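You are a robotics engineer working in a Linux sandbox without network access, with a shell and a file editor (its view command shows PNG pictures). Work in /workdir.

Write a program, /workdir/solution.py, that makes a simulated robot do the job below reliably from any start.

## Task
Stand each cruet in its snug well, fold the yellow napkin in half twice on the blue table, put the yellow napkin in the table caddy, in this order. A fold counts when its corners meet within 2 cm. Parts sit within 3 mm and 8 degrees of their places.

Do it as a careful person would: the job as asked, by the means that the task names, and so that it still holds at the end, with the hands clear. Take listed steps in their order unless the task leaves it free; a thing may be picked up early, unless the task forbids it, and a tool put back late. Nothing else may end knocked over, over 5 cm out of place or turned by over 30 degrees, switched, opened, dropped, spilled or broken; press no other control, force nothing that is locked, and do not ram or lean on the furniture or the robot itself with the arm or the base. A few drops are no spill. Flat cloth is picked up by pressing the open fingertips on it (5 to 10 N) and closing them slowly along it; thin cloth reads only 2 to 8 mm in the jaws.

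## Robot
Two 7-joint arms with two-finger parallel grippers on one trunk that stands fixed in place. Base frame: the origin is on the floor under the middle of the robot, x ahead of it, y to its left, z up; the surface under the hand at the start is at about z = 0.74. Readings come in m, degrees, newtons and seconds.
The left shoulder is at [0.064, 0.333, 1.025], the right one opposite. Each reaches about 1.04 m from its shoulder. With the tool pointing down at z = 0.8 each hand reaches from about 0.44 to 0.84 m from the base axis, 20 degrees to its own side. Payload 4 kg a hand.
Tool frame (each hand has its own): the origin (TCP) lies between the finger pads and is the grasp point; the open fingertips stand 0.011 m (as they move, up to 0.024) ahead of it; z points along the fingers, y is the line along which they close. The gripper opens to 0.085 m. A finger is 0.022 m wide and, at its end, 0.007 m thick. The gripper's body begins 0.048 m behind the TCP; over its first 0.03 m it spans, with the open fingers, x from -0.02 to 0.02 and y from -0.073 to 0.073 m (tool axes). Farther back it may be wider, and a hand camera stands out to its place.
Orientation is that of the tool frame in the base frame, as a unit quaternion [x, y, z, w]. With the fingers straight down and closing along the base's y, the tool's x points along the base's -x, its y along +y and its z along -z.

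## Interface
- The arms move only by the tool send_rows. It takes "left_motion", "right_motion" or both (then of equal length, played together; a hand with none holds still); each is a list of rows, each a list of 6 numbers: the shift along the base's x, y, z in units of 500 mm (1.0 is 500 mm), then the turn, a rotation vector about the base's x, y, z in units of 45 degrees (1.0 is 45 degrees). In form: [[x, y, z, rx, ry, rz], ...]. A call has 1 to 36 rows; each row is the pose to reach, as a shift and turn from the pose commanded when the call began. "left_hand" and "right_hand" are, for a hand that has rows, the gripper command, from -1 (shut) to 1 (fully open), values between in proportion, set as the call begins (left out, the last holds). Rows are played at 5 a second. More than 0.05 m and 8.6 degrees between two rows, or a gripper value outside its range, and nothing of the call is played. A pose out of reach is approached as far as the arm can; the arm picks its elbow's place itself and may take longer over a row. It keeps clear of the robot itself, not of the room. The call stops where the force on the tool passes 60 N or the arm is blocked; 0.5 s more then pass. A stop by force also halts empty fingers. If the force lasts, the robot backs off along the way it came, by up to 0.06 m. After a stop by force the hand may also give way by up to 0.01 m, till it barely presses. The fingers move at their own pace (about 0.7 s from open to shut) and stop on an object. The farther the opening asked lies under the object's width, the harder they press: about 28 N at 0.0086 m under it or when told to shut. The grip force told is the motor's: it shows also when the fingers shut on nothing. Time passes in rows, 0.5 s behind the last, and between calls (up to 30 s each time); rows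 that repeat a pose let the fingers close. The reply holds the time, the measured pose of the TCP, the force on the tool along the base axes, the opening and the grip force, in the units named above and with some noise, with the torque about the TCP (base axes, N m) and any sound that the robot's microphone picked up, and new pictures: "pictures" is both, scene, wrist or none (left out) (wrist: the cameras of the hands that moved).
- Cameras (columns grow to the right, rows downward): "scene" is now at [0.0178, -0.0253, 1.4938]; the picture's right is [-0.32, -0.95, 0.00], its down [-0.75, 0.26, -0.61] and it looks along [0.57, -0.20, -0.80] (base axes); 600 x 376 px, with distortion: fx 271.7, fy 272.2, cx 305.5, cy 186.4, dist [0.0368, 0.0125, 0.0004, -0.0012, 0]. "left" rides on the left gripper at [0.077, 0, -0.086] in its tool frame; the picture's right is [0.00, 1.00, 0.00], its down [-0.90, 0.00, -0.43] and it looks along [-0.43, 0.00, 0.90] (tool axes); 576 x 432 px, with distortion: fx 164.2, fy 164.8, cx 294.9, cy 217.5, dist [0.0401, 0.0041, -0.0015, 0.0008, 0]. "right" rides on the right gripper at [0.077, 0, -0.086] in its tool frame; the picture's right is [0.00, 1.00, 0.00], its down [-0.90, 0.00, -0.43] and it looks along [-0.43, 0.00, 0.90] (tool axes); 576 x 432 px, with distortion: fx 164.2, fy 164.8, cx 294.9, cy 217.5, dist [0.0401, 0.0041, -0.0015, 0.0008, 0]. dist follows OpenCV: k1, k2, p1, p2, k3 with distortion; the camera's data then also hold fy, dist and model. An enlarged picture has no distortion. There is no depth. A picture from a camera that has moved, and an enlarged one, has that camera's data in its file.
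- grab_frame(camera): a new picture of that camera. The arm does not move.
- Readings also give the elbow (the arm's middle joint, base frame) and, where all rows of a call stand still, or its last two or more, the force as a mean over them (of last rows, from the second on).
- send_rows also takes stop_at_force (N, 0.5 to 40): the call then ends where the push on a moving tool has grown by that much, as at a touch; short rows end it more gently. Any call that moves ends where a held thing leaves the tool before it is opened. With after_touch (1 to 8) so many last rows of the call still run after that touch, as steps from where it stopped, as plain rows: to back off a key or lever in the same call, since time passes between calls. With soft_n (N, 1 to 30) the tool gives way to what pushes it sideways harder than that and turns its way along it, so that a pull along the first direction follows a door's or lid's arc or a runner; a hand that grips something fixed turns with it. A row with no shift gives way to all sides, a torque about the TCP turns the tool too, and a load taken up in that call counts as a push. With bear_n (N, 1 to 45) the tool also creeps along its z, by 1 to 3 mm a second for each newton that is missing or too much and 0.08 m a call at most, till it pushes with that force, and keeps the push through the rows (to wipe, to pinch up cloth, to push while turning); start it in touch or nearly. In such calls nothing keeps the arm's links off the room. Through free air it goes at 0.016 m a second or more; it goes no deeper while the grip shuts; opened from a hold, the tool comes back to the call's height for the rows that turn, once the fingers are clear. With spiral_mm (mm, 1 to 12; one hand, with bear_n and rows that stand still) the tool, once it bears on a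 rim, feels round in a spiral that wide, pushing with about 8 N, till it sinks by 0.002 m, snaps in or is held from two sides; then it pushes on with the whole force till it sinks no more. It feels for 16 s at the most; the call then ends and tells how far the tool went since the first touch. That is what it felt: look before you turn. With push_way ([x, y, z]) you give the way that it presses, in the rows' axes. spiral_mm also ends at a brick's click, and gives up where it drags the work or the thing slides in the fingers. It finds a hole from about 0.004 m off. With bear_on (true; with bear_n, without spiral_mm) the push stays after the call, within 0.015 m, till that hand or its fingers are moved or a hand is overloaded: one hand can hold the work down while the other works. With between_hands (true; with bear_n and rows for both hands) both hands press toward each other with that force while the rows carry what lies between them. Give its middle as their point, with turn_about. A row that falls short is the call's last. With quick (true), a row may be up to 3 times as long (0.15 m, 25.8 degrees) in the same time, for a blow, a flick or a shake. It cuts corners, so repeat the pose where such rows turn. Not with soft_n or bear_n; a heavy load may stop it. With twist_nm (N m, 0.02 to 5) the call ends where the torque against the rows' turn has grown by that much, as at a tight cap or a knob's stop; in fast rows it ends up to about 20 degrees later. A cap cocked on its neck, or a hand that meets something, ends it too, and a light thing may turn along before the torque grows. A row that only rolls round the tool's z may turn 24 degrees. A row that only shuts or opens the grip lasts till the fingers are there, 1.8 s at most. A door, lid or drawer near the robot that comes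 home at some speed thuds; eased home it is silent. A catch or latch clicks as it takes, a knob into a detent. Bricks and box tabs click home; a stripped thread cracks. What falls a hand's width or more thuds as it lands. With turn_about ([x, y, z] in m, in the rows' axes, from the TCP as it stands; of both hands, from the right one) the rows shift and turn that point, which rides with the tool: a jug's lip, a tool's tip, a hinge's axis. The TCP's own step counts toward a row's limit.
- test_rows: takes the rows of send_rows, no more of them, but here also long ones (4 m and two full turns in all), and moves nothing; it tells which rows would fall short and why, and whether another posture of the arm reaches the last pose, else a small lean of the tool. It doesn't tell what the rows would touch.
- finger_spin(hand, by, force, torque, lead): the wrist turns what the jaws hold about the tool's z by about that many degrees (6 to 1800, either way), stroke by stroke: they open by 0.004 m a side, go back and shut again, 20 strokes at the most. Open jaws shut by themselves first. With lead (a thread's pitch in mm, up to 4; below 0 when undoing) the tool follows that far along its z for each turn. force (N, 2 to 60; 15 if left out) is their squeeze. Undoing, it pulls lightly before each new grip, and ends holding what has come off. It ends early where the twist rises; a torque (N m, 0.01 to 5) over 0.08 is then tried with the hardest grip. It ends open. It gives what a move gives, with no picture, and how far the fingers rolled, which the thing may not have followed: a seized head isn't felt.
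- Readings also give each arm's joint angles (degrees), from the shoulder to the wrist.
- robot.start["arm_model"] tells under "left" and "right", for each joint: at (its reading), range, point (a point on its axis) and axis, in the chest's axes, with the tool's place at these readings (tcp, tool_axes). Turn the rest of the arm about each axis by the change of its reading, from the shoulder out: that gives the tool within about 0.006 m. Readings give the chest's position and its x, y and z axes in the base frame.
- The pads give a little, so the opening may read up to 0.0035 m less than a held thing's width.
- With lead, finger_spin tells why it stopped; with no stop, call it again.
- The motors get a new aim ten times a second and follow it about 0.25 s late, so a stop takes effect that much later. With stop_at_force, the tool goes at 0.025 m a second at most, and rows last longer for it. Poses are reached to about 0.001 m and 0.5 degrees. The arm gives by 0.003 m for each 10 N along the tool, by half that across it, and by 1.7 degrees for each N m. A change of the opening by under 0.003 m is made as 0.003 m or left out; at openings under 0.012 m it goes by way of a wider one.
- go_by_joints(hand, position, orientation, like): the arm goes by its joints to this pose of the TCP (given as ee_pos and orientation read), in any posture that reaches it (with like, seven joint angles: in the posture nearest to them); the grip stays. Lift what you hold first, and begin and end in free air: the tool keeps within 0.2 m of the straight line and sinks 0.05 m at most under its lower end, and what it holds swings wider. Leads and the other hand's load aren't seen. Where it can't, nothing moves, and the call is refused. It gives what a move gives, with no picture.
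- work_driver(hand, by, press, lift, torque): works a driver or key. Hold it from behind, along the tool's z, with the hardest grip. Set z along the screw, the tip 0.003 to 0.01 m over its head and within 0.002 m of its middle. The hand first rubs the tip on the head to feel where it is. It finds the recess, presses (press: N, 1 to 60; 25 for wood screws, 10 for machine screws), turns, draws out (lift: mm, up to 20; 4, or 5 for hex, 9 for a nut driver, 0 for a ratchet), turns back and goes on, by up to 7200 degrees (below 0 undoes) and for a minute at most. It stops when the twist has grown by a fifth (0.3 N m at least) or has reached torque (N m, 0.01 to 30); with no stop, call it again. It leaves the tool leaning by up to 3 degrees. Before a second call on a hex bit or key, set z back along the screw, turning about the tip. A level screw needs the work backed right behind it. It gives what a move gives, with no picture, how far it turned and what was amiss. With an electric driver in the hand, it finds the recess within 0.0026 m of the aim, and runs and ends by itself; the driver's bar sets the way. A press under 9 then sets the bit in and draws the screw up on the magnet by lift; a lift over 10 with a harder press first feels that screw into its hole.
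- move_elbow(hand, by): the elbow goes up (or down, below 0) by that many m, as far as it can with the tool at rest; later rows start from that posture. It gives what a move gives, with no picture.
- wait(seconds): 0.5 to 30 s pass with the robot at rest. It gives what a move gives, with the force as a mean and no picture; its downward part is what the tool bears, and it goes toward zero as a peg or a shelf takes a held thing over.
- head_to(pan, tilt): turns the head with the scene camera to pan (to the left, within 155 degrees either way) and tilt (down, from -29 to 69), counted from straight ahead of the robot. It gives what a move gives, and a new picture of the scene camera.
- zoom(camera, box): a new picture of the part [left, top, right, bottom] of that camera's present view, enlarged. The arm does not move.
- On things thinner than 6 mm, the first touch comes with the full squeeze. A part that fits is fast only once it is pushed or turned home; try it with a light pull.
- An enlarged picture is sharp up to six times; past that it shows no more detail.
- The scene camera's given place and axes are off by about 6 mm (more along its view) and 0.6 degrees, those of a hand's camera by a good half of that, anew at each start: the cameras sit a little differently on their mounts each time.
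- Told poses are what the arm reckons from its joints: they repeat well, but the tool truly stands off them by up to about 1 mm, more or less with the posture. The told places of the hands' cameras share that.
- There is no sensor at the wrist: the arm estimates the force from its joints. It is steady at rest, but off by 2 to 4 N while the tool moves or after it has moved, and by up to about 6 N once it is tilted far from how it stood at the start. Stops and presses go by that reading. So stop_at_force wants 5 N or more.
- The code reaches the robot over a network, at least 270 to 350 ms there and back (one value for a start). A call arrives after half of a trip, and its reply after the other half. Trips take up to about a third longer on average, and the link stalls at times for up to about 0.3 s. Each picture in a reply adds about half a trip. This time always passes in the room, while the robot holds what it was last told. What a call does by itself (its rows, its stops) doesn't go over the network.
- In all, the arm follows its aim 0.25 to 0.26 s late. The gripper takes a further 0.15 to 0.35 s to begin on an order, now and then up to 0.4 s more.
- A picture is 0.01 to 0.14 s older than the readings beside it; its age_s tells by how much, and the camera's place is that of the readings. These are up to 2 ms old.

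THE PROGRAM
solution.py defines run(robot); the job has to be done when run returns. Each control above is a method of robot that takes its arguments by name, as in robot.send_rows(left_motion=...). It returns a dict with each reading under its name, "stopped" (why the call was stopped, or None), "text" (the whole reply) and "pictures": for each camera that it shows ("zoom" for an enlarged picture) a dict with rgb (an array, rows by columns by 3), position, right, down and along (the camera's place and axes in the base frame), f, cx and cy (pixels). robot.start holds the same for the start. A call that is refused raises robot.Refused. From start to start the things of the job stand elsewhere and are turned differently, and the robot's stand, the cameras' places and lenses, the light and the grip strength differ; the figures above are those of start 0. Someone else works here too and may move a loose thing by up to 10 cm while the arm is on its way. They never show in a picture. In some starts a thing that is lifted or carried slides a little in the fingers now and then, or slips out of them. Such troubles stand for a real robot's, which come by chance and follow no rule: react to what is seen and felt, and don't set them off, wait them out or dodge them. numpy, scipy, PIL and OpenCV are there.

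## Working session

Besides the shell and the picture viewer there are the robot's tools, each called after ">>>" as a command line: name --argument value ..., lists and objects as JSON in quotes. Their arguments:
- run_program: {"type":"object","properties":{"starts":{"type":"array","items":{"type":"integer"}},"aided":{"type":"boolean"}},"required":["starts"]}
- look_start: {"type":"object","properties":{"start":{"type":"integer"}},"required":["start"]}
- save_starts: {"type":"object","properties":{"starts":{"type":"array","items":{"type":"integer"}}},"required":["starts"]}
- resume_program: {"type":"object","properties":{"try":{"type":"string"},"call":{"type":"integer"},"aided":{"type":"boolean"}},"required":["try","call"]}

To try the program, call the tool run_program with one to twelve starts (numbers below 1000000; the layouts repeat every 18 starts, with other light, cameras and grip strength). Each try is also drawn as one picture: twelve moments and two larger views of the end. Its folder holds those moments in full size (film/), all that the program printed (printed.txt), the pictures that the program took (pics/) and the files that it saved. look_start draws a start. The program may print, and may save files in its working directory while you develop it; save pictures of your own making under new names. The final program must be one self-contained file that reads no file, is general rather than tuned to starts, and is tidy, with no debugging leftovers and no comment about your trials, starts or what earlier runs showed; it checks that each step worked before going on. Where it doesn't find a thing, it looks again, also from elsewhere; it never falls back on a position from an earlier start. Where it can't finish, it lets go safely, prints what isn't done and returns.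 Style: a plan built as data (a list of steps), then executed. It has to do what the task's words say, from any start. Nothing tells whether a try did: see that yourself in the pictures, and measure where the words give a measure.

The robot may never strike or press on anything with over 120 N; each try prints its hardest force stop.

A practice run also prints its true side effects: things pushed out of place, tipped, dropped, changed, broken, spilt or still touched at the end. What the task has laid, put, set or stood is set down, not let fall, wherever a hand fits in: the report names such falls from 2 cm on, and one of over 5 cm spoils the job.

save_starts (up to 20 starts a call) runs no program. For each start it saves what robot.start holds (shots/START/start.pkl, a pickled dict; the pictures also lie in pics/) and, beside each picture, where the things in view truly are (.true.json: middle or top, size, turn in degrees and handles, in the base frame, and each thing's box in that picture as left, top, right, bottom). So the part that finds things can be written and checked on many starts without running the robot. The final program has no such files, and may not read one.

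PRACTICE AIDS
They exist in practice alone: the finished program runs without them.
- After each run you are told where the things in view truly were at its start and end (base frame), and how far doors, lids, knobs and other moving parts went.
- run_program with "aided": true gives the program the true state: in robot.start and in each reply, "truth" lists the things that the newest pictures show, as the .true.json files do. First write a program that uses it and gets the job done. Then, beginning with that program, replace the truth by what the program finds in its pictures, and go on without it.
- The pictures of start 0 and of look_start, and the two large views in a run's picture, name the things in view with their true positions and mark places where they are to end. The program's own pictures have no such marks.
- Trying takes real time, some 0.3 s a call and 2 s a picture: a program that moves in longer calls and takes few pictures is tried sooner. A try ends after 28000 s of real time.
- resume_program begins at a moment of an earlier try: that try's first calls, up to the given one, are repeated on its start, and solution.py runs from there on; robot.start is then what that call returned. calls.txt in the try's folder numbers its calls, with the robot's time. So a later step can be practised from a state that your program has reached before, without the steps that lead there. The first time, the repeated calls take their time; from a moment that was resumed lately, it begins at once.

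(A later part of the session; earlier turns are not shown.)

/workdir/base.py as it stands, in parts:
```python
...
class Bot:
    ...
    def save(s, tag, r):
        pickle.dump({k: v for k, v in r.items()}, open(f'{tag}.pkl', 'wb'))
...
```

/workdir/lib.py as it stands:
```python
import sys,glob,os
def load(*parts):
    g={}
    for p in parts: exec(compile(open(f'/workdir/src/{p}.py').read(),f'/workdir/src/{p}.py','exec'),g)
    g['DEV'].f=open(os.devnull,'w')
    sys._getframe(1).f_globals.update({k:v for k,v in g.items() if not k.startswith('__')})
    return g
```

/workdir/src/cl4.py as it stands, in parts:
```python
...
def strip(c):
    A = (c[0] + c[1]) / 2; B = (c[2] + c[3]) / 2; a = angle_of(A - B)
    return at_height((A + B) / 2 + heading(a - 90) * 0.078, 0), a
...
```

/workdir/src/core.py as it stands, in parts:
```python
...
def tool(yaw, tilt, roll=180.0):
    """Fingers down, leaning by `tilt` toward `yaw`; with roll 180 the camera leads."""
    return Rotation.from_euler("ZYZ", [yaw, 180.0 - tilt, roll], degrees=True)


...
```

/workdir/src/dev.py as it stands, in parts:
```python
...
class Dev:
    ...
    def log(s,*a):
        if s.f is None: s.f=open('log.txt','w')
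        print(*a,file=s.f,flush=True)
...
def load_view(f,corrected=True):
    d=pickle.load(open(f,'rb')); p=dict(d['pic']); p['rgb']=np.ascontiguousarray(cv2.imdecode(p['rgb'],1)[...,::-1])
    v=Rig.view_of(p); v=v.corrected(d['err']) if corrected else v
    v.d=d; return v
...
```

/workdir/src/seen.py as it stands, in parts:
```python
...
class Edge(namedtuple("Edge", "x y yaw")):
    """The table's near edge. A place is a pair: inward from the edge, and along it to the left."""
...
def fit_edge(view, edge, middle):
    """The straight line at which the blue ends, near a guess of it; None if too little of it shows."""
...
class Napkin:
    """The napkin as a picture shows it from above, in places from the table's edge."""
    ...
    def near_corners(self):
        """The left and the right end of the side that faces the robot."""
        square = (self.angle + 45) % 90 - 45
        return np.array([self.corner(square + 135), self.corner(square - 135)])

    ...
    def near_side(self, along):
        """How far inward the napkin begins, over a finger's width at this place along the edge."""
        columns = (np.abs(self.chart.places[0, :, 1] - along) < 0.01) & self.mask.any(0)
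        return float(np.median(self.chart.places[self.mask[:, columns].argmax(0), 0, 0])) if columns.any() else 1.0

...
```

View /workdir/my/a.png

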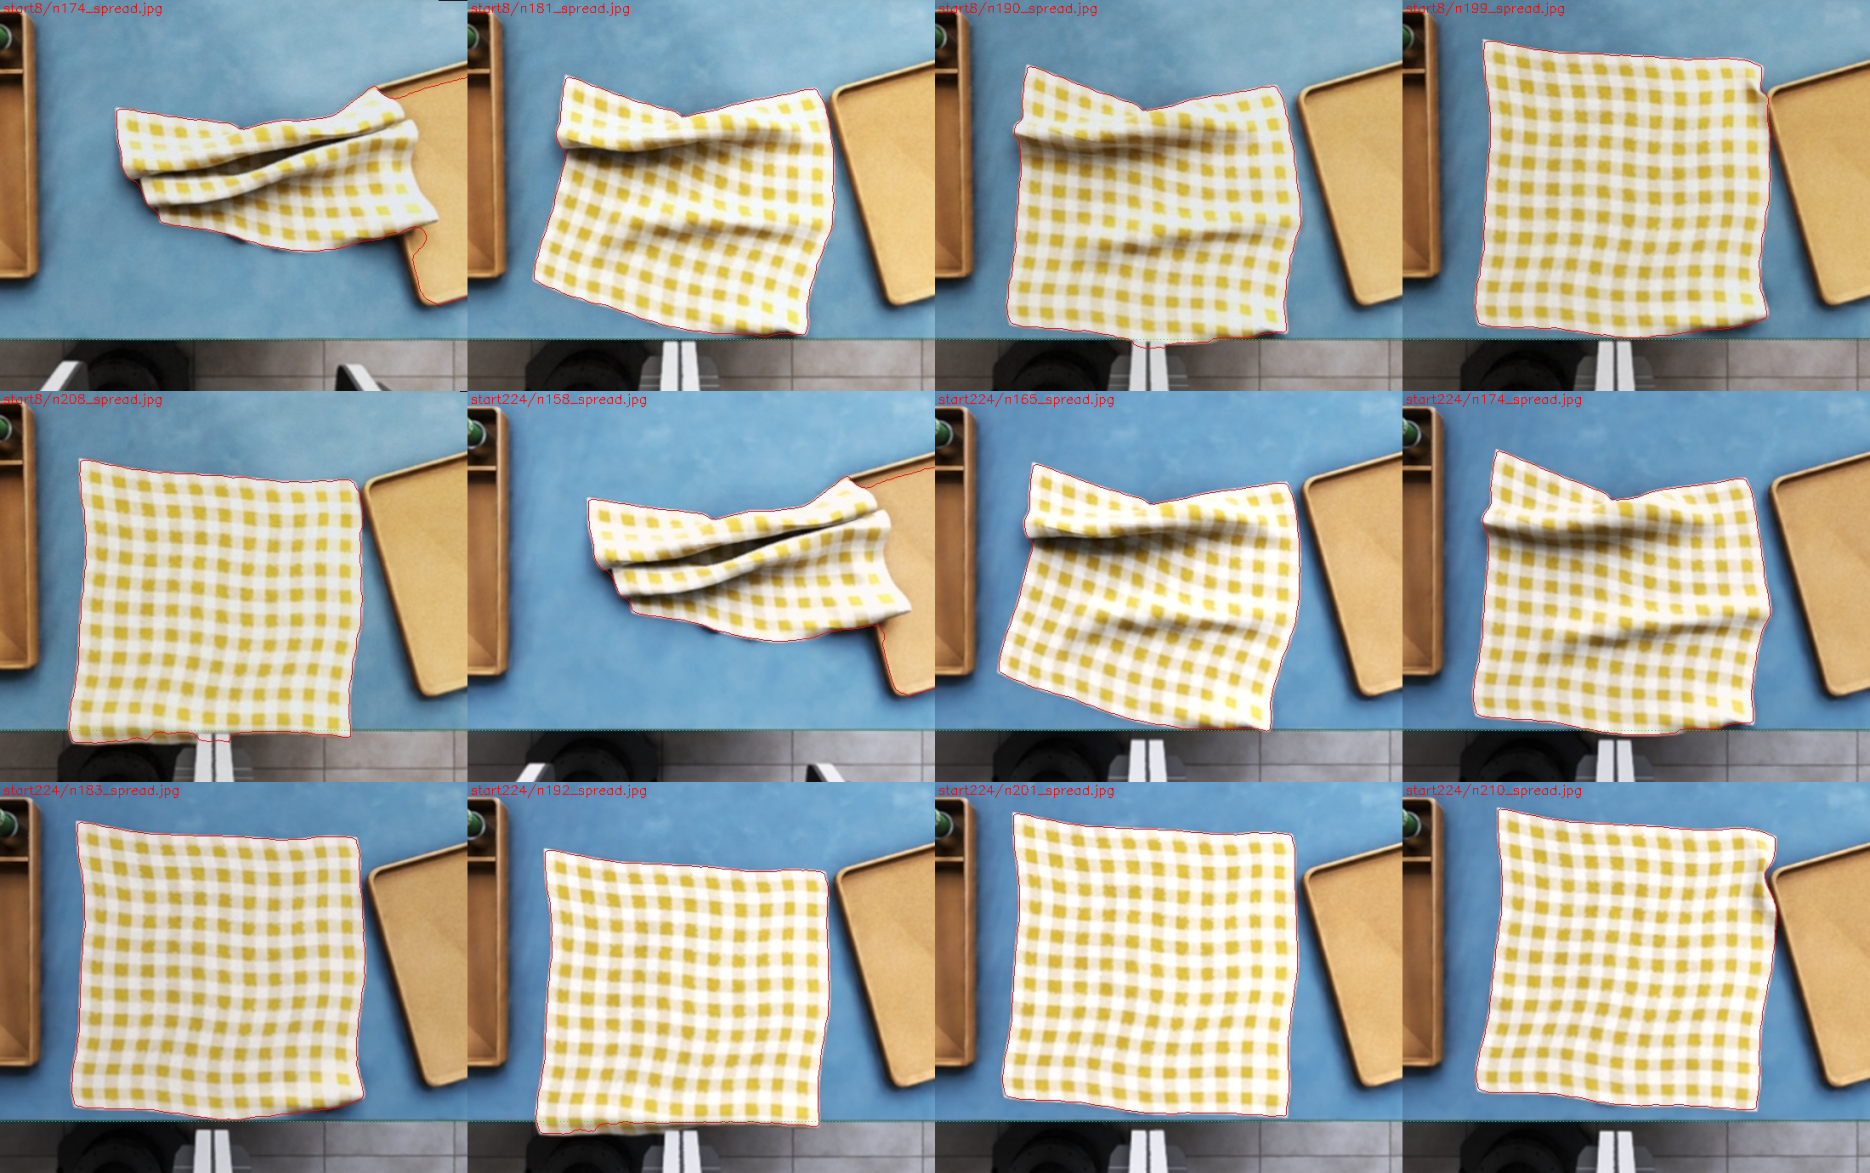

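```bash
cd /workdir && ls runs | sed 's/_start.*//' | sort | uniq -c | tail -22 | tr '\n' ' '; ls runs/035_start3 | grep -v "^v\|^n" ; cat > t_fold.py <<'E'
import glob,re,sys,ast,numpy as np
def tr(l): return np.array(ast.literal_eval(l[l.index('true')+5:].strip() if 'true' in l else l[l.index('[['):].strip()))
for pat in sys.argv[1:]:
  for d in sorted(glob.glob(f'runs/{pat}'),key=lambda d:(d[:8],int(re.findall(r'start(\d+)',d)[0])%18)):
    try: L=[l for l in open(d+'/log.txt') if l.startswith('R ')]
    except: continue
    F=[i for i,l in enumerate(L) if l.startswith('R fold') and 'c1-c0' in l]
    if len(F)<2: continue
    last=lambda key,i:[l for l in L[:i] if l.startswith(key)][-1]
    try:
        lo=last('R lower',F[0]); seen=np.array(ast.literal_eval(lo[8:lo.index('true')].strip())); lo=tr(lo); la=tr(last('R laid',F[0]))
        g=lambda l:[ast.literal_eval(x) for x in re.findall(r'c\d-c\d (\[[^\]]*\])',l)]
        f1=g(L[F[0]]); f2=g(L[F[1]]); e=tr(last('R edge',F[1])); t=tr(last('R taken',F[1]))
        sp=[re.findall(r'spread (\d+)',L[i]) for i in F[1:]]
        f3=g(L[F[-1]])
        n=int(re.findall(r'start(\d+)',d)[0])
        print(f"{d[5:8]} {n:3d} L{n%18:2d} seen {seen[0,0]:3d} {seen[1,0]:3d} z3 {lo[3,2]:2d} c0 {lo[0,0]:3d}>{la[0,0]:3d} c3 {lo[3,0]:3d}>{la[3,0]:3d} | f1 {f1[0][0]:3d} {f1[0][1]:3d} /{f1[1][0]:3d} {f1[1][1]:3d} | sweep {(t[2,1]-t[3,1])-(e[2,1]-e[3,1]):3d} z{e[3,2]:3d}| f2 {f2[0][0]:3d} {f2[0][1]:3d} /{f2[1][0]:3d} {f2[1][1]:3d} /{f2[2][0]:3d} {f2[2][1]:3d} | end {f3[0][0]:3d} {f3[0][1]:3d} /{f3[1][0]:3d} {f3[1][1]:3d} /{f3[2][0]:3d} {f3[2][1]:3d} | {' '.join(s[0] for s in sp if s)}")
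    except Exception as x: print(d,'?',x)
E
python t_fold.py "02[2-9]*" "03*" | head -90
```

```text
      4 014       6 015       3 016       3 017       3 018       6 019       6 020       6 021       5 022       4 023       6 024       6 025       6 026       6 027      12 028      12 029      12 030      12 031      12 032       6 033      12 034      12 035 calls.txt
film
film.png
log.txt
pics
printed.txt
solution.py
runs/029_start1 ? list index out of range
029   2 L 2 seen  24  21 z3  2 c0  19> 17 c3  22> 22 | f1  -3  -4 / -6  -6 | sweep   1 z -1| f2  12   1 / -3   6 / 19  -2 | end  84 -53 /  0   7 / 30   4 | 19 99
029   6 L 6 seen  26  29 z3 18 c0  23> 17 c3  27> 28 | f1   6  -4 / -3  -5 | sweep   0 z -2| f2  13   1 / -3   3 / 16   2 | end  14   2 / -1   4 / 19   4 | 16 20
029   8 L 8 seen  14  14 z3  1 c0  15> 12 c3  18> 19 | f1   1  -2 / -1  -2 | sweep   6 z  0| f2  10  -1 / -1   5 / 13  -9 | end  15   1 /  1   5 / 21  -1 | 16 22
029   9 L 9 seen  20  13 z3  4 c0  19> 16 c3  16> 18 | f1  -4  -4 / -7  -5 | sweep   7 z -3| f2   8  -3 / -2  12 / 19 -12 | end  25 -48 /  0   4 / 33  34 | 23 86
029  10 L10 seen  21  23 z3 11 c0  20> 15 c3  20> 24 | f1  -1  -2 / -1   1 | sweep  13 z -3| f2   8  -3 / -3  13 / 19 -13 | end  37  -2 /  4   4 / 26  38 | 24 52
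029  12 L12 seen  27  37 z3 18 c0  23> 21 c3  34> 32 | f1   6  -4 /  1  -6 | sweep   3 z -2| f2  12   1 / -5   0 / 18   0 | end  16   4 / -4   1 / 25   6 | 18 26
029  13 L13 seen  24  37 z3 17 c0  23> 21 c3  31> 30 | f1   5  -4 / -3  -7 | sweep   1 z -2| f2  13   0 / -5   2 / 18   1 | end  37 -56 / -1   4 / 27  29 | 18 90
029  14 L14 seen  20  22 z3 17 c0  21> 16 c3  26> 27 | f1   4  -5 / -6  -6 | sweep   2 z -2| f2  14   2 / -6   5 / 16   0 | end  74  27 / -4  39 / 52 -18 | 16 80 80 79
029  15 L15 seen  22  27 z3 18 c0  20> 13 c3  27> 26 | f1   6  -5 / -2  -5 | sweep   5 z -2| f2  10  -2 / -3   4 / 17   0 | end  13  -3 / -1  -1 / -1  32 | 17 38
030   1 L 1 seen  24  30 z3 18 c0  21>  9 c3  27> 35 | f1  10   3 / -9   1 | sweep  10 z -8| f2   2 -12 / -5  17 /  8 -14 | end -14   8 / -2 -25 /  7   8 | 22 23 31
030   2 L 2 seen  28  23 z3  1 c0  24> 14 c3  23> 30 | f1   7   1 /-11   1 | sweep   7 z -3| f2   6  -6 /  1  12 /  2 -10 | end  -6  27 /  3 -14 / 60  -5 | 12 11 83
030   3 L 3 seen  18  34 z3 18 c0  19> 12 c3  32> 35 | f1  11   1 / -9   0 | sweep   8 z -5| f2   5  -8 / -6  17 /  9 -15 | end  -4   8 /  4 -19 / -8  16 | 22 23
030   9 L 9 seen  21  21 z3 18 c0  19>  7 c3  21> 29 | f1   7   2 /-10   1 | sweep   8 z -6| f2   4  -9 / -5  16 /  9 -15 | end  -9  14 /  8 -22 / 40 -23 | 21 22 82
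030  29 L11 seen  23  31 z3 18 c0  22> 14 c3  30> 35 | f1   9   3 /-11   2 | sweep   3 z -4| f2   5  -6 /  2  11 /  1  -9 | end -24  26 /  3 -14 / 36   5 | 12 13 72
030  13 L13 seen  23  34 z3 16 c0  22> 14 c3  28> 31 | f1  10   3 / -8   0 | sweep   5 z -3| f2   5  -8 /  0  10 /  3  -9 | end  -8  20 /  5 -10 / 51   0 | 10 9 71
030  31 L13 seen  25  40 z3 18 c0  24> 14 c3  35> 40 | f1  15   4 / -9   3 | sweep   2 z -3| f2   5  -8 /  2   9 /  1  -8 | end  -4  25 /  6 -12 / 65  -5 | 10 10 86
030  14 L14 seen  20  26 z3 17 c0  21> 12 c3  27> 32 | f1   9   1 /-11  -2 | sweep  11 z -4| f2   9  -4 / -8  18 /  8 -19 | end   3  25 / -3 -19 / 32   4 | 25 24 48
030  15 L15 seen  19  29 z3 18 c0  16>  6 c3  26> 32 | f1  11   1 / -8   0 | sweep  11 z -8| f2   3 -11 / -8  18 / 11 -12 | end -24  -3 / 27   5 /-15  46 | 24 24 65
030  17 L17 seen  24  30 z3 17 c0  20> 11 c3  27> 31 | f1  11   0 / -3  -1 | sweep   5 z -2| f2  10  -1 / -3   8 /  5  -2 | end   0  26 /  5  -5 / 51   2 | 11 11 63
031 216 L 0 seen  17  28 z3 17 c0  17> 11 c3  26> 24 | f1   6  -1 / -5  -4 | sweep   8 z -3| f2  14   2 / -4   8 /  4   0 | end  14   2 / -4   8 /  4   0 | 16
031 234 L 0 seen  24  31 z3 18 c0  21> 15 c3  29> 29 | f1   7  -2 / -3  -4 | sweep   8 z -3| f2  11  -2 / -2   7 /  2  -4 | end  11  -2 / -2   7 /  2  -4 | 12
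031 270 L 0 seen  24  27 z3 17 c0  21> 14 c3  26> 28 | f1   7  -2 / -3  -4 | sweep   9 z -4| f2   8  -4 / -5   7 / -1  -8 | end   8  -4 / -5   7 / -1  -8 | 15
031 217 L 1 seen  21  25 z3 16 c0  23> 17 c3  27> 26 | f1   6  -2 / -3  -4 | sweep   8 z -1| f2   4  -7 /  0   7 /  5  -1 | end   4  -7 /  0   7 /  5  -1 | 14
031 253 L 1 seen  22  38 z3 17 c0  20> 16 c3  31> 29 | f1   9  -2 / -1  -5 | sweep   2 z -1| f2  10  -3 / -2   2 /  5  -1 | end  10  -3 / -2   2 /  5  -1 | 10
031 271 L 1 seen  23  33 z3 17 c0  21> 17 c3  31> 31 | f1   6  -2 / -7  -5 | sweep   7 z -3| f2  11  -1 / -2   9 /  5  -7 | end  11  -1 / -2   9 /  5  -7 | 11
031 235 L 1 seen  24  34 z3 17 c0  23> 17 c3  32> 31 | f1   7  -3 / -4  -5 | sweep   1 z -1| f2   9  -3 / -2   5 / -1  -4 | end   9  -3 / -2   5 / -1  -4 | 13
031 229 L13 seen  21  33 z3 18 c0  18> 15 c3  31> 29 | f1   6  -3 / -4  -3 | sweep   7 z -2| f2  10  -2 / -1   7 /  3  -4 | end  10  -2 / -1   7 /  3  -4 | 10
031 247 L13 seen  21  34 z3 17 c0  21> 17 c3  30> 30 | f1   7  -2 / -5  -3 | sweep   9 z -2| f2  10  -4 / -1   9 /  1  -5 | end  10  -4 / -1   9 /  1  -5 | 13
031 283 L13 seen  24  31 z3 16 c0  24> 18 c3  27> 28 | f1   7  -1 / -5  -3 | sweep   9 z -4| f2  12  -1 / -4   8 /  6  -2 | end  12  -1 / -4   8 /  6  -2 | 12
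031 265 L13 seen  27  34 z3 17 c0  25> 19 c3  30> 32 | f1   5  -3 / -5  -4 | sweep   9 z -3| f2  11  -2 / -3   9 /  3  -4 | end  11  -2 / -3   9 /  3  -4 | 13
032 252 L 0 seen  21  30 z3 17 c0  19> 14 c3  27> 27 | f1   5  -3 / -4  -3 | sweep   9 z -5| f2  12   0 / -5   8 /  3  -4 | end  13   0 / -3   5 /  6  -3 | 15 13
032 217 L 1 seen  20  28 z3 18 c0  22> 15 c3  29> 32 | f1   7  -3 / -6  -5 | sweep   9 z -2| f2   8  -6 / -4   5 /  2  -5 | end   8  -5 / -1   3 /  5  -3 | 17 14
032 218 L 2 seen  19  20 z3  7 c0  16> 14 c3  20> 21 | f1  -2  -3 /-10  -4 | sweep   7 z -3| f2  12   1 / -4  12 /  3  -6 | end  13   3 / -1   9 /  8  -5 | 14 13
032 219 L 3 seen  18  28 z3 18 c0  17> 12 c3  27> 29 | f1   7  -2 / -5  -2 | sweep   9 z -4| f2   5  -8 / -6  13 /  9  -8 | end  11  -9 / -3  11 /  9  -3 | 19 24
032 222 L 6 seen  24  32 z3 18 c0  23> 19 c3  29> 28 | f1   3  -4 / -4  -6 | sweep   6 z -2| f2  10  -3 / -3   7 /  1  -5 | end  11   1 / -1   4 /  7  -2 | 14 11
032 223 L 7 seen  22  25 z3 11 c0  20> 17 c3  22> 24 | f1   0  -4 / -5  -6 | sweep   7 z -3| f2  12   1 / -6   8 /  4  -2 | end  11   4 / -3   4 /  7   1 | 15 12
032 226 L10 seen  23  19 z3  1 c0  19> 18 c3  20> 20 | f1  -1   4 / -3  -2 | sweep   7 z -3| f2   4   2 / -1   8 / -3  -5 | end   6   3 /  4   6 /  1  -3 | 10 8
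032 227 L11 seen  19  29 z3 17 c0  17> 14 c3  28> 26 | f1   2  -3 / -3  -5 | sweep   9 z -5| f2  12   1 / -5   7 /  5   1 | end  12   2 / -2   5 /  9   2 | 14 12
032 230 L14 seen  27  31 z3 17 c0  24> 18 c3  28> 29 | f1   6  -3 / -3  -4 | sweep   5 z -2| f2   9  -3 / -2   4 / -1  -4 | end   9  -4 /  1   2 /  4  -3 | 13 10
032 231 L15 seen  25  40 z3 18 c0  25> 18 c3  33> 34 | f1   9  -1 / -4  -1 | sweep  11 z -4| f2  10  -3 / -2   6 /  4  -2 | end  10  -3 / -2   6 /  4  -2 | 11
032 233 L17 seen  17  28 z3 18 c0  17> 12 c3  27> 23 | f1   5  -3 / -3  -6 | sweep   1 z -2| f2  10  -2 / -4   4 /  0  -2 | end  11   0 / -1   3 /  4  -1 | 15 11
034   4 L 4 seen  19  17 z3  1 c0  20>  8 c3  20> 26 | f1   3  -3 / -9   0 | sweep  11 z -5| f2   3 -10 / -7  21 /  3 -15 | end  -5  -7 / -6  20 / -3 -12 | 22 23
035   1 L 1 seen  26  33 z3 17 c0  23> 11 c3  30> 34 | f1   7  -1 / -4  -3 | sweep   5 z -3| f2  10  -2 / -3   7 /  3  -1 | end  11   1 /  0   4 /  8   2 | 13 11
035 219 L 3 seen  22  33 z3 17 c0  21> 11 c3  30> 33 | f1   9  -1 / -1  -2 | sweep   7 z -2| f2  11  -1 /  0   4 /  2   3 | end  10   5 /  1   3 /  4   7 | 12 11
035   3 L 3 seen  18  35 z3 17 c0  19>  8 c3  31> 33 | f1  10  -2 / -4  -2 | sweep   9 z -2| f2   5  -9 /  0  12 /  2  -6 | end  10  -3 / -2  13 /  2  -2 | 15 19
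035   4 L 4 seen  18  20 z3  5 c0  19> 11 c3  22> 26 | f1   1  -2 / -9  -3 | sweep   9 z -4| f2   9  -3 /  1  13 / -2  -8 | end   8  -2 /  2   9 /  3  -5 | 13 9
035   7 L 7 seen  21  21 z3 13 c0  20>  7 c3  21> 28 | f1   6  -3 / -3  -1 | sweep  11 z -5| f2   8  -5 / -3  12 /  0 -12 | end   9   1 / -2  16 /  5 -12 | 12 16
035 224 L 8 seen  16  20 z3  1 c0  15>  9 c3  22> 25 | f1  -5  -2 /-10  -3 | sweep  16 z -7| f2   9   1 / -8  22 /  3 -21 | end   7   3 / -8  20 /  8 -20 | 23 23
035  29 L11 seen  24  36 z3 17 c0  23> 10 c3  33> 37 | f1   8  -1 / -3   0 | sweep  13 z -5| f2   4  -8 / -1  15 /  3  -8 | end   3  -7 /  2  14 /  5  -8 | 15 14
035  13 L13 seen  24  33 z3 16 c0  23>  9 c3  25> 32 | f1   8  -1 / -2  -3 | sweep   9 z -4| f2  11  -2 /  0   5 /  3   3 | end  11   1 /  1   4 /  8   5 | 13 13
035  31 L13 seen  24  34 z3 17 c0  22> 11 c3  30> 33 | f1  10  -2 / -2  -2 | sweep   7 z -3| f2  11  -2 / -3   4 /  5   2 | end  13   0 /  0   3 /  9   3 | 12 13
035  15 L15 seen  21  34 z3 18 c0  19>  5 c3  32> 34 | f1   8  -2 / -3  -3 | sweep  12 z -4| f2   5  -8 /  0  13 /  2  -4 | end   5  -8 /  0  13 /  2  -4 | 18
035  16 L16 seen  20  31 z3 17 c0  19>  7 c3  29> 32 | f1   7  -1 / -1  -2 | sweep  14 z -4| f2   4  -9 /  1  13 /  0  -6 | end   3  -7 /  5  13 /  1  -9 | 17 14
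```

```bash
cd /workdir && for r in 029_start2 030_start1 031_start216 032_start252 034_start4 035_start3; do echo == $r; grep -A1 "^FIRST_FOLD\|^SECOND_FOLD" runs/$r/solution.py | grep -v "^--" | cut -c1-150; grep -n "goal = np.array\|for ahead, height in ((" runs/$r/solution.py | cut -c1-170; done; python - <<'E'
import glob,re
for d in sorted(glob.glob('runs/03[125]*')):
    L=[l for l in open(d+'/log.txt') if l.startswith('R ')]
    F=[i for i,l in enumerate(L) if l.startswith('R fold') and 'c1-c0' in l]
    if len(F)<2: continue
    seg=L[F[0]:F[1]+1]
    g=lambda k:[l for l in seg if l.startswith(k)][-1]
    t=g('R taken'); lo=g('R lower'); la=g('R laid')
    print(d[5:].ljust(13), t[8:t.index(']')+1].ljust(17), lo[lo.index('true')+5:].strip()[:32].ljust(32), la[7:].strip(), seg[-1][seg[-1].index('c1'):].strip()[:26])
E
```

```text
== 029_start2
FIRST_FOLD = Fold(yaws=(-20, 32), width=SIDE - 0.002, allowance=(-0.006, 0.003), largest=(0.378, 0.19))
SECOND_FOLD = Fold(yaws=(-35, 45), width=0.0, allowance=(0.0, 0.0), largest=(0.205, 0.195))

1326:            inward, goal = np.array([across[1], -across[0]]), 0.04 + (-OVERHANG if pulled else 0.015)
1497:    goal = np.array([lower[:, 0].mean(), lower[0, 1] - (width + wider) / 2]) + fold.allowance
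1498:    hold.lead(*(hold.at(goal + INWARD * ahead, height) for ahead, height in ((0.15, 0.15), (0.04, 0.06), (0, 0.024), (0, 0.014))),
== 030_start1
FIRST_FOLD = Fold(yaws=(-20, 32), width=SIDE - 0.002, allowance=(-0.006, 0.010), largest=(0.378, 0.19))
SECOND_FOLD = Fold(yaws=(-35, 45), width=0.0, allowance=(-0.012, 0.0), largest=(0.205, 0.195))

1336:            inward, goal = np.array([across[1], -across[0]]), 0.04 + (-overhang if pulled else 0.015)
1516:    goal = np.array([lower[:, 0].mean(), lower[0, 1] - (width + wider) / 2]) + fold.allowance
1517:    hold.lead(*(hold.at(goal + INWARD * ahead, height) for ahead, height in ((0.15, 0.15), (0.04, 0.06), (0, 0.024), (0, 0.014))),
== 031_start216
FIRST_FOLD = Fold(insets=(-0.0225, 0.0225), yaws=(-20, 32), width=SIDE - 0.002, allowance=(-0.006, 0.005), largest=(0.378, 0.19))
SECOND_FOLD = Fold(insets=(-0.03, 0.0225), yaws=(-35, 45), width=0.0, allowance=(-0.012, 0.0), largest=(0.205, 0.195))

1336:            inward, goal = np.array([across[1], -across[0]]), 0.04 + (-overhang if pulled else 0.015)
1515:    goal = np.array([lower[:, 0].mean(), lower[0, 1] - (width + wider) / 2]) + fold.allowance
1516:    hold.lead(*(hold.at(goal + INWARD * ahead, height) for ahead, height in ((0.15, 0.15), (0.04, 0.06), (0, 0.024), (0, 0.014))),
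== 032_start252
FIRST_FOLD = Fold(Grasp({"left": (-0.0225, -20), "right": (0.0225, 32)}, 0.017, SIDE, 0),
                  width=SIDE - 0.002, allowance=(-0.006, 0.005), largest=(0.378, 0.19))
SECOND_FOLD = Fold(Grasp({"left": (-0.03, -35), "right": (0.0225, 45)}, 0.021, SIDE, 0),
                   width=0.0, allowance=(-0.012, 0.0), largest=(0.205, 0.195))
1344:            inward, goal = np.array([across[1], -across[0]]), 0.04 + (-overhang if pulled else 0.015)
1523:    goal = np.array([lower[:, 0].mean(), lower[0, 1] - (width + wider) / 2]) + fold.allowance
1524:    hold.lead(*(hold.at(goal + INWARD * ahead, height) for ahead, height in ((0.15, 0.15), (0.04, 0.06), (0, 0.024), (0, 0.014))),
== 034_start4
FIRST_FOLD = Fold(Grasp({"left": (-0.0225, -20), "right": (0.0225, 32)}, 0.017, SIDE, 0),
                  width=SIDE - 0.002, allowance=(-0.006, 0.007), skew=2.0, largest=(0.378, 0.19))
SECOND_FOLD = Fold(Grasp({"left": (-0.03, -35), "right": (0.0225, 45)}, 0.021, SIDE, 0),
                   width=0.0, allowance=(-0.012, 0.002), skew=0.0, largest=(0.205, 0.195))
1599:            inward, goal = np.array([across[1], -across[0]]), 0.04 + (-overhang if pulled else 0.015)
1778:    goal = np.array([lower[:, 0].mean(), lower[0, 1] - (width + wider) / 2]) + fold.allowance
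1780:                for ahead, height in ((0.15, 0.15), (0.04, 0.06), (0, 0.024), (0, 0.014))), step=0.013, hold=2)
== 035_start3
FIRST_FOLD = Fold(Grasp({"left": (-0.0225, -20), "right": (0.0225, 32)}, 0.017, SIDE, 0),
                  width=SIDE - 0.002, allowance=(-0.006, 0.007), skew=2.0, largest=(0.378, 0.19))
SECOND_FOLD = Fold(Grasp({"left": (-0.036, -35), "right": (0.0225, 45)}, 0.021, SIDE, 0),
                   width=0.0, allowance=(-0.012, 0.002), skew=0.0, largest=(0.205, 0.195))
1608:            inward, goal = np.array([across[1], -across[0]]), 0.04 + (-overhang if pulled else 0.015)
1787:    goal = np.array([lower[:, 0].mean(), lower[0, 1] - (width + wider) / 2]) + fold.allowance
1789:                for ahead, height in ((0.15, 0.15), (0.04, 0.06), (0, 0.024), (0, 0.014))), step=0.013, hold=2)
031_start216  [0.0021, 0.0021]  [[37, -220, 1], [49, -220, 1], [ [[26, -225, 2], [39, -223, 1], [28, -221, 29], [35, -233, 20]] c1-c0 [14, 2, 0] c2-c3 [-4
031_start217  [0.002, 0.002]    [[38, -220, 2], [43, -228, 1], [ [[33, -222, 2], [38, -229, 1], [38, -220, 27], [42, -231, 19]] c1-c0 [4, -7, -1] c2-c3 [0
031_start229  [0.0022, 0.0022]  [[39, -205, 1], [48, -209, 1], [ [[34, -207, 1], [44, -210, 1], [38, -208, 29], [42, -219, 22]] c1-c0 [10, -2, 0] c2-c3 [-
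031_start234  [0.0019, 0.0019]  [[38, -231, 1], [47, -233, 1], [ [[31, -233, 1], [42, -235, 1], [34, -235, 29], [38, -246, 22]] c1-c0 [11, -2, 0] c2-c3 [-
031_start235  [0.002, 0.002]    [[34, -227, 1], [42, -232, 1], [ [[32, -228, 1], [41, -231, 1], [32, -232, 29], [36, -236, 24]] c1-c0 [9, -3, 0] c2-c3 [-2
031_start247  [0.0021, 0.0021]  [[38, -214, 1], [46, -218, 1], [ [[32, -216, 1], [42, -219, 1], [36, -215, 29], [38, -229, 22]] c1-c0 [10, -4, 0] c2-c3 [-
031_start253  [0.0021, 0.0021]  [[38, -219, 1], [48, -222, 1], [ [[35, -220, 1], [45, -223, 1], [41, -222, 28], [46, -225, 24]] c1-c0 [10, -3, 0] c2-c3 [-
031_start265  [0.002, 0.002]    [[35, -215, 1], [45, -218, 1], [ [[28, -217, 1], [39, -219, 1], [32, -217, 31], [36, -231, 23]] c1-c0 [11, -2, -1] c2-c3 [
031_start270  [0.002, 0.002]    [[32, -253, 1], [40, -257, 1], [ [[34, -252, 1], [42, -256, 1], [33, -257, 29], [38, -268, 21]] c1-c0 [8, -4, 0] c2-c3 [-5
031_start271  [0.0019, 0.0019]  [[36, -211, 1], [46, -213, 1], [ [[32, -212, 1], [43, -213, 1], [38, -214, 29], [43, -227, 21]] c1-c0 [11, -1, 0] c2-c3 [-
031_start283  [0.002, 0.002]    [[33, -212, 1], [44, -214, 1], [ [[27, -214, 1], [39, -215, 1], [32, -212, 31], [38, -226, 22]] c1-c0 [12, -1, 0] c2-c3 [-
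032_start217  [0.002, 0.002]    [[41, -224, 2], [48, -230, 1], [ [[39, -224, 1], [47, -230, 1], [41, -226, 28], [54, -240, 14]] c1-c0 [8, -6, 0] c2-c3 [-4
032_start218  [0.002, 0.002]    [[29, -327, 1], [41, -326, 1], [ [[28, -327, 1], [39, -326, 1], [30, -326, 30], [37, -344, 18]] c1-c0 [12, 1, 0] c2-c3 [-4
032_start219  [0.002, 0.002]    [[46, -309, 2], [50, -318, 1], [ [[39, -311, 2], [44, -320, 1], [45, -309, 29], [56, -323, 16]] c1-c0 [5, -8, -1] c2-c3 [-
032_start222  [0.0019, 0.0019]  [[32, -238, 1], [41, -241, 1], [ [[31, -238, 1], [41, -241, 1], [33, -241, 31], [38, -251, 24]] c1-c0 [10, -3, 0] c2-c3 [-
032_start223  [0.0019, 0.0019]  [[41, -214, 1], [52, -214, 1], [ [[33, -218, 3], [46, -216, 1], [37, -216, 31], [45, -228, 21]] c1-c0 [12, 1, 0] c2-c3 [-6
032_start226  [0.002, 0.002]    [[36, -285, 1], [40, -282, 1], [ [[39, -284, 1], [43, -282, 1], [41, -285, 29], [42, -295, 23]] c1-c0 [4, 2, 0] c2-c3 [-1,
032_start227  [0.0021, 0.0021]  [[38, -307, 1], [49, -307, 1], [ [[32, -311, 5], [44, -309, 1], [36, -308, 32], [44, -319, 22]] c1-c0 [12, 1, -1] c2-c3 [-
032_start230  [0.002, 0.002]    [[32, -273, 1], [40, -277, 1], [ [[31, -273, 2], [40, -277, 1], [34, -278, 28], [38, -286, 22]] c1-c0 [9, -3, 0] c2-c3 [-2
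032_start231  [0.002, 0.002]    [[37, -199, 1], [45, -202, 1], [ [[31, -201, 1], [41, -204, 1], [40, -201, 31], [42, -215, 23]] c1-c0 [10, -3, 0] c2-c3 [-
032_start233  [0.002, 0.002]    [[38, -314, 1], [48, -316, 1], [ [[35, -315, 1], [45, -316, 1], [37, -316, 30], [42, -320, 24]] c1-c0 [10, -2, 0] c2-c3 [-
032_start252  [0.002, 0.002]    [[36, -245, 1], [47, -246, 1], [ [[31, -247, 2], [43, -247, 1], [33, -248, 31], [39, -262, 21]] c1-c0 [12, 0, 0] c2-c3 [-5
035_start1    [0.0019, 0.0019]  [[42, -210, 1], [51, -212, 1], [ [[34, -213, 1], [44, -214, 1], [42, -211, 32], [46, -220, 26]] c1-c0 [10, -2, 0] c2-c3 [-
035_start13   [0.0021, 0.0021]  [[42, -205, 1], [52, -208, 1], [ [[34, -208, 1], [45, -210, 1], [46, -204, 34], [45, -216, 25]] c1-c0 [11, -2, 0] c2-c3 [0
035_start15   [0.0021, 0.0021]  [[44, -192, 2], [47, -201, 1], [ [[35, -196, 2], [40, -204, 1], [44, -191, 32], [44, -207, 24]] c1-c0 [5, -8, -1] c2-c3 [0
035_start16   [0.002, 0.002]    [[48, -210, 2], [51, -219, 1], [ [[42, -212, 1], [46, -221, 1], [49, -209, 31], [48, -225, 24]] c1-c0 [4, -9, -1] c2-c3 [1
035_start219  [0.002, 0.002]    [[40, -317, 1], [49, -319, 1], [ [[33, -319, 1], [44, -320, 1], [40, -317, 31], [42, -326, 25]] c1-c0 [11, -1, -1] c2-c3 [
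035_start224  [0.0016, 0.0019]  [[51, -195, 1], [59, -195, 1], [ [[43, -197, 1], [52, -196, 1], [44, -195, 30], [51, -220, 16]] c1-c0 [9, 1, 0] c2-c3 [-8,
035_start29   [0.0019, 0.0019]  [[47, -309, 2], [51, -317, 1], [ [[41, -311, 2], [45, -319, 1], [53, -308, 33], [51, -324, 23]] c1-c0 [4, -8, -1] c2-c3 [-
035_start3    [0.002, 0.002]    [[46, -318, 2], [50, -326, 1], [ [[39, -321, 2], [44, -329, 1], [49, -316, 31], [47, -331, 22]] c1-c0 [5, -9, -1] c2-c3 [0
035_start31   [0.0019, 0.0019]  [[44, -201, 1], [55, -205, 1], [ [[37, -204, 1], [48, -206, 1], [47, -202, 31], [52, -211, 24]] c1-c0 [11, -2, 0] c2-c3 [-
035_start4    [0.002, 0.0023]   [[43, -183, 1], [51, -185, 1], [ [[40, -183, 1], [49, -186, 1], [45, -181, 32], [44, -200, 21]] c1-c0 [9, -3, -1] c2-c3 [1
035_start7    [0.0021, 0.0021]  [[40, -236, 1], [48, -241, 1], [ [[40, -236, 1], [48, -241, 1], [43, -239, 32], [48, -253, 23]] c1-c0 [8, -5, 0] c2-c3 [-3
```

```bash
cd /workdir && grep -l "napkin slipped" runs/*/printed.txt | tr '\n' ' '; cat > t_low.py <<'E'
from lib import *
load('core','dev','sight','seen','cruets','cloth')
import ast,re
rows=[]
for d in sorted(glob.glob('runs/029*')+glob.glob('runs/03[01245]*')):
    try: L=[l for l in open(d+'/log.txt')]
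    except: continue
    F=[i for i,l in enumerate(L) if l.startswith('R fold') and 'c1-c0' in l]
    if not F: continue
    i=[k for k in range(F[0]) if L[k].startswith('R lower')][-1]
    n=int([l for l in L[:i] if ' zoom ' in l][-1].split()[0])
    seen=np.array(ast.literal_eval(L[i][8:L[i].index('true')].strip()))/1000
    ln=[l for l in L if l.startswith('R lane')][-1]; e=Edge(*map(float,re.findall(r'float64\(([-\d.e]+)\)',ln)[:3])); lane=float(ln.split()[-1])
    fs=sorted(glob.glob(d+'/v*_f1H.pkl')); fs=[f for f in fs if int(f.split('/v')[1][:3])<n]
    he=fit_edge(load_view(fs[-1]),e,lane) or e
    N=Napkin(load_view(glob.glob(d+f'/v{n:03d}_*.pkl')[0]),he,lane,depth=0.13); c=N.near_corners()
    prof=[N.near_side(a) for a in np.linspace(c[0,1]-0.02,c[1,1]+0.02,7)]
    f1=[ast.literal_eval(x) for x in re.findall(r'c\d-c\d (\[[^\]]*\])',L[F[0]])]
    # where the corners' mean would have had to be for no offset
    ideal=seen[:,0].mean()*1000-6-(f1[0][0]+f1[1][0])/2
    rows.append([int(d[5:8]),int(d.split('start')[1])%18,ideal,*seen[:,0]*1000,*c[:,0]*1000,*np.array(prof)*1000,f1[0][0],f1[1][0]])
R=np.array(rows); np.save('my/low.npy',R); np.set_printoptions(precision=0,suppress=True,linewidth=200,threshold=9999)
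print(R[np.argsort(R[:,4]-R[:,3])][::3])
R=R[np.abs(R[:,3]-R[:,5])<4]
for name,x in dict(mean=R[:,3:5].mean(1),left=R[:,3],right=R[:,4],prof=R[:,7:14].mean(1),mid=R[:,8:13].mean(1),ends=R[:,[7,12]].mean(1),ends2=R[:,[7,13]].mean(1),l2=R[:,7:9].mean(1),q=R[:,3]*.75+R[:,4]*.25).items():
    r=R[:,2]-x; print(name,len(r),round(r.mean(),1),round(r.std(),2),round(r.min()),round(r.max()), round(r[R[:,0]>=34].mean(),1), round(r[R[:,0]>=34].std(),1))
E
python t_low.py 2>&1 | tail -40
```

```text
runs/035_start8/printed.txt [[ 29.   9.  16.  20.  13.  20.  13.  22.  27.  27.  25.  25.  23.  15.  -4.  -7.]
 [ 29.   2.  21.  24.  21.  24.  21.  25.  30.  30.  28.  29.  29.  23.  -3.  -6.]
 [ 30.   8.  16.  17.  16.  17.  16.  20.  26.  26.  24.  24.  23.  18.   2. -13.]
 [ 35.   7.  14.  21.  21.  21.  21.  23.  27.  27.  24.  25.  24.  22.   6.  -3.]
 [ 29.  10.  17.  21.  23.  20.  23.  23.  28.  29.  25.  26.  26.  24.  -1.  -1.]
 [ 31.   0.  18.  24.  27.  24.  28.  25.  29.  29.  26.  26.  25.  28.   7.  -3.]
 [ 35.   8.  20.  16.  20.  16.  19.  19.  25.  26.  25.  26.  26.  22.  -5. -10.]
 [ 30.  14.  18.  20.  26.  21.  27.  22.  26.  26.  24.  24.  24.  26.   9. -11.]
 [ 29.   1.  22.  26.  33.  26.  33.  28.  32.  32.  30.  30.  29.  31.   4.   0.]
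 [ 31.  13.  20.  24.  31.  23.  25.  25.  30.  30.  28.  29.  27.  28.   7.  -5.]
 [ 32.   6.  22.  24.  32.  25.  30.  26.  30.  30.  27.  28.  27.  30.   3.  -4.]
 [ 32.   0.  19.  21.  30.  21.  29.  23.  27.  28.  26.  27.  26.  30.   5.  -4.]
 [ 35.  13.  19.  24.  34.  23.  34.  26.  31.  31.  29.  30.  28.  33.  10.  -2.]
 [ 32.   3.  16.  18.  28.  18.  31.  20.  24.  24.  22.  24.  23.  27.   7.  -5.]
 [ 32.  17.  16.  17.  28.  17.  29.  19.  24.  25.  23.  24.  24.  27.   5.  -3.]
 [ 31.   0.  16.  17.  28.  17.  26.  19.  24.  24.  22.  23.  23.  26.   6.  -5.]
 [ 29.  13.  24.  24.  37.  24.  37.  27.  33.  33.  32.  33.  32.  36.   5.  -3.]
 [ 30.  13.  24.  25.  40.  25.  40.  28.  33.  34.  32.  33.  33.  38.  15.  -9.]
 [ 31.   1.  20.  22.  38.  22.  40.  24.  30.  31.  29.  30.  30.  35.   9.  -1.]]
mean 56 -6.2 2.73 -10 2 -6.9 3.5
left 56 -2.9 2.22 -8 4 -3.0 2.7
right 56 -9.5 5.11 -18 3 -10.8 5.7
prof 56 -8.3 1.66 -13 -4 -9.2 1.9
mid 56 -8.8 1.71 -15 -5 -9.8 1.6
ends 56 -6.4 1.66 -12 -3 -7.3 1.7
ends2 56 -6.9 2.17 -11 -1 -7.7 2.7
l2 56 -7.3 1.94 -12 -3 -7.7 2.3
q 56 -4.6 2.04 -8 3 -4.9 2.8
```

```bash
cd /workdir && cat > t_low2.py <<'E'
from lib import *
load('core','dev','sight','seen','cruets','cloth')
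import ast,re
rows=[]
for d in sorted(glob.glob('runs/03[01245]*')):
    try: L=[l for l in open(d+'/log.txt')]
    except: continue
    F=[i for i,l in enumerate(L) if l.startswith('R fold') and 'c1-c0' in l]
    if len(F)<2: continue
    i=[k for k in range(F[1]) if L[k].startswith('R lower')][-1]
    n=int([l for l in L[:i] if ' zoom ' in l][-1].split()[0])
    seen=np.array(ast.literal_eval(L[i][8:L[i].index('true')].strip()))/1000
    ln=[l for l in L if l.startswith('R lane')][-1]; e=Edge(*map(float,re.findall(r'float64\(([-\d.e]+)\)',ln)[:3])); lane=float(ln.split()[-1])
    fs=sorted(glob.glob(d+'/v*_f2H.pkl')); fs=[f for f in fs if int(f.split('/v')[1][:3])<n]
    he=fit_edge(load_view(fs[-1]),e,lane) or e
    N=Napkin(load_view(glob.glob(d+f'/v{n:03d}_*.pkl')[0]),he,lane,depth=0.13); c=N.near_corners()
    prof=[N.near_side(a) for a in np.linspace(c[0,1]-0.02,c[1,1]+0.02,7)]
    f=[np.array(ast.literal_eval(x)) for x in re.findall(r'c\d-c\d (\[[^\]]*\])',L[F[1]])]
    off=(f[2]+f[1]/2-f[0]/2)
    ideal=seen[:,0].mean()*1000-12-off[0]
    rows.append([int(d[5:8]),int(d.split('start')[1])%18,ideal,*seen[:,0]*1000,*c[:,0]*1000,*np.array(prof)*1000,off[0],off[1]])
R=np.array(rows); np.set_printoptions(precision=0,suppress=True,linewidth=200,threshold=9999)
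print(R[np.argsort(R[:,4]-R[:,3])][::4])
R=R[np.abs(R[:,3]-R[:,5])<4]
for name,x in dict(mean=R[:,3:5].mean(1),left=R[:,3],right=R[:,4],prof=R[:,7:14].mean(1),l2=R[:,7:9].mean(1)).items():
    r=R[:,2]-x; print(name,len(r),round(r.mean(),1),round(r.std(),2),round(r.min()),round(r.max()), round(r[R[:,0]>=34].mean(),1), round(r[R[:,0]>=34].std(),1))
for d in (248,270,292):
    t=tool(-35,55,d); print(d,t.apply([0,1,0]).round(2).tolist(),t.apply([1,0,0]).round(2).tolist())
E
python t_low2.py 2>&1 | tail -40; grep -h "R taken" runs/03[1245]*/log.txt | awk '$4 ~ /\]$/' | grep "taken \[0.001[0-9]*, \|taken \[0.000" | awk '{print $3,$4,$5,$7}' | sort | uniq -c | sort -k4,5 | awk '{printf "%s | ", $0}' | tr -s ' ' | head -c 2500
```

```text
[[ 35.   8.  43.  52.  47.  52.  47.  52.  52.  54.  54.  54.  53.  49.  -6. -10.]
 [ 35.   1.  38.  44.  48.  44.  48.  46.  48.  52.  53.  53.  52.  50.  -4.   4.]
 [ 32.   3.  34.  46.  53.  47.  54.  48.  49.  51.  53.  54.  54.  54.   4.   2.]
 [ 32.  11.  36.  40.  48.  40.  48.  42.  44.  49.  51.  51.  51.  49.  -4.   4.]
 [ 35.   4.  38.  40.  49.  40.  49.  42.  44.  48.  50.  51.  51.  50.  -6.   0.]
 [ 31.  13.  36.  38.  49.  38.  49.  41.  44.  49.  50.  51.  51.  50.  -4.   2.]
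 [ 32.  10.  38.  39.  51.  39.  50.  41.  44.  47.  49.  51.  52.  50.  -6.  -2.]
 [ 31.   1.  36.  40.  53.  40.  53.  42.  45.  50.  52.  53.  53.  53.  -1.   2.]
 [ 32.   6.  32.  32.  46.  32.  47.  36.  39.  44.  47.  48.  49.  47.  -6.   0.]
 [ 31.   1.  28.  35.  51.  36.  50.  38.  40.  44.  47.  48.  49.  50.   3.   6.]
 [ 31.   0.  39.  33.  54.  33.  54.  37.  41.  47.  51.  53.  54.  54.  -8.  -2.]]
mean 44 -9.7 3.3 -18 -4 -9.3 2.0
left 44 -4.2 4.25 -16 6 -5.6 3.0
right 44 -15.3 4.52 -26 -4 -13.0 3.3
prof 44 -13.3 2.83 -20 -9 -12.6 1.8
l2 44 -7.9 3.44 -18 0 -8.5 2.2
248 [-0.65, -0.0, -0.76] [-0.36, -0.88, 0.31]
270 [-0.47, 0.33, -0.82] [-0.57, -0.82, 0.0]
292 [-0.22, 0.61, -0.76] [-0.71, -0.64, -0.31]
 1 [0.0016, 0.0] [[-13, [2, | 1 [0.0016, 0.0016] [[-14, [-14, | 2 [0.0015, 0.0015] [[-14, [-14, | 1 [0.0016, 0.0016] [[-14, [-15, | 2 [0.0015, 0.0015] [[-14, [-15, | 2 [0.0017, 0.0017] [[-14, [-15, | 1 [0.0016, 0.0016] [[-14, [-16, | 1 [0.0017, 0.0017] [[-14, [-16, | 1 [0.0015, 0.0015] [[-14, [-18, | 1 [0.0019, 0.0019] [[-14, [-25, | 1 [0.0017, 0.0017] [[-15, [-14, | 1 [0.0018, 0.0018] [[-15, [-15, | 5 [0.0016, 0.0016] [[-15, [-15, | 1 [0.0015, 0.0015] [[-15, [-16, | 2 [0.0016, 0.0016] [[-15, [-16, | 1 [0.0016, 0.0016] [[-15, [-17, | 1 [0.0016, 0.0016] [[-15, [-18, | 1 [0.0019, 0.0019] [[-15, [-22, | 1 [0.0017, 0.0017] [[-15, [-31, | 1 [0.0016, 0.0008] [[-15, [-8, | 1 [0.0016, 0.0016] [[-16, [-1, | 1 [0.0017, 0.0017] [[-16, [-14, | 1 [0.0017, 0.0017] [[-16, [-15, | 2 [0.0015, 0.0015] [[-16, [-15, | 2 [0.0016, 0.0016] [[-16, [-15, | 1 [0.0014, 0.0014] [[-16, [-16, | 1 [0.0017, 0.0017] [[-16, [-16, | 1 [0.0019, 0.0019] [[-16, [-26, | 1 [0.0017, 0.0017] [[-17, [-16, | 1 [0.0019, 0.0019] [[-17, [-20, | 1 [0.0019, 0.0019] [[-17, [-24, | 1 [0.0019, 0.0019] [[-17, [-27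, | 1 [0.0019, 0.0019] [[-18, [-27, | 1 [0.0016, 0.0019] [[-23, [-25, | 
```

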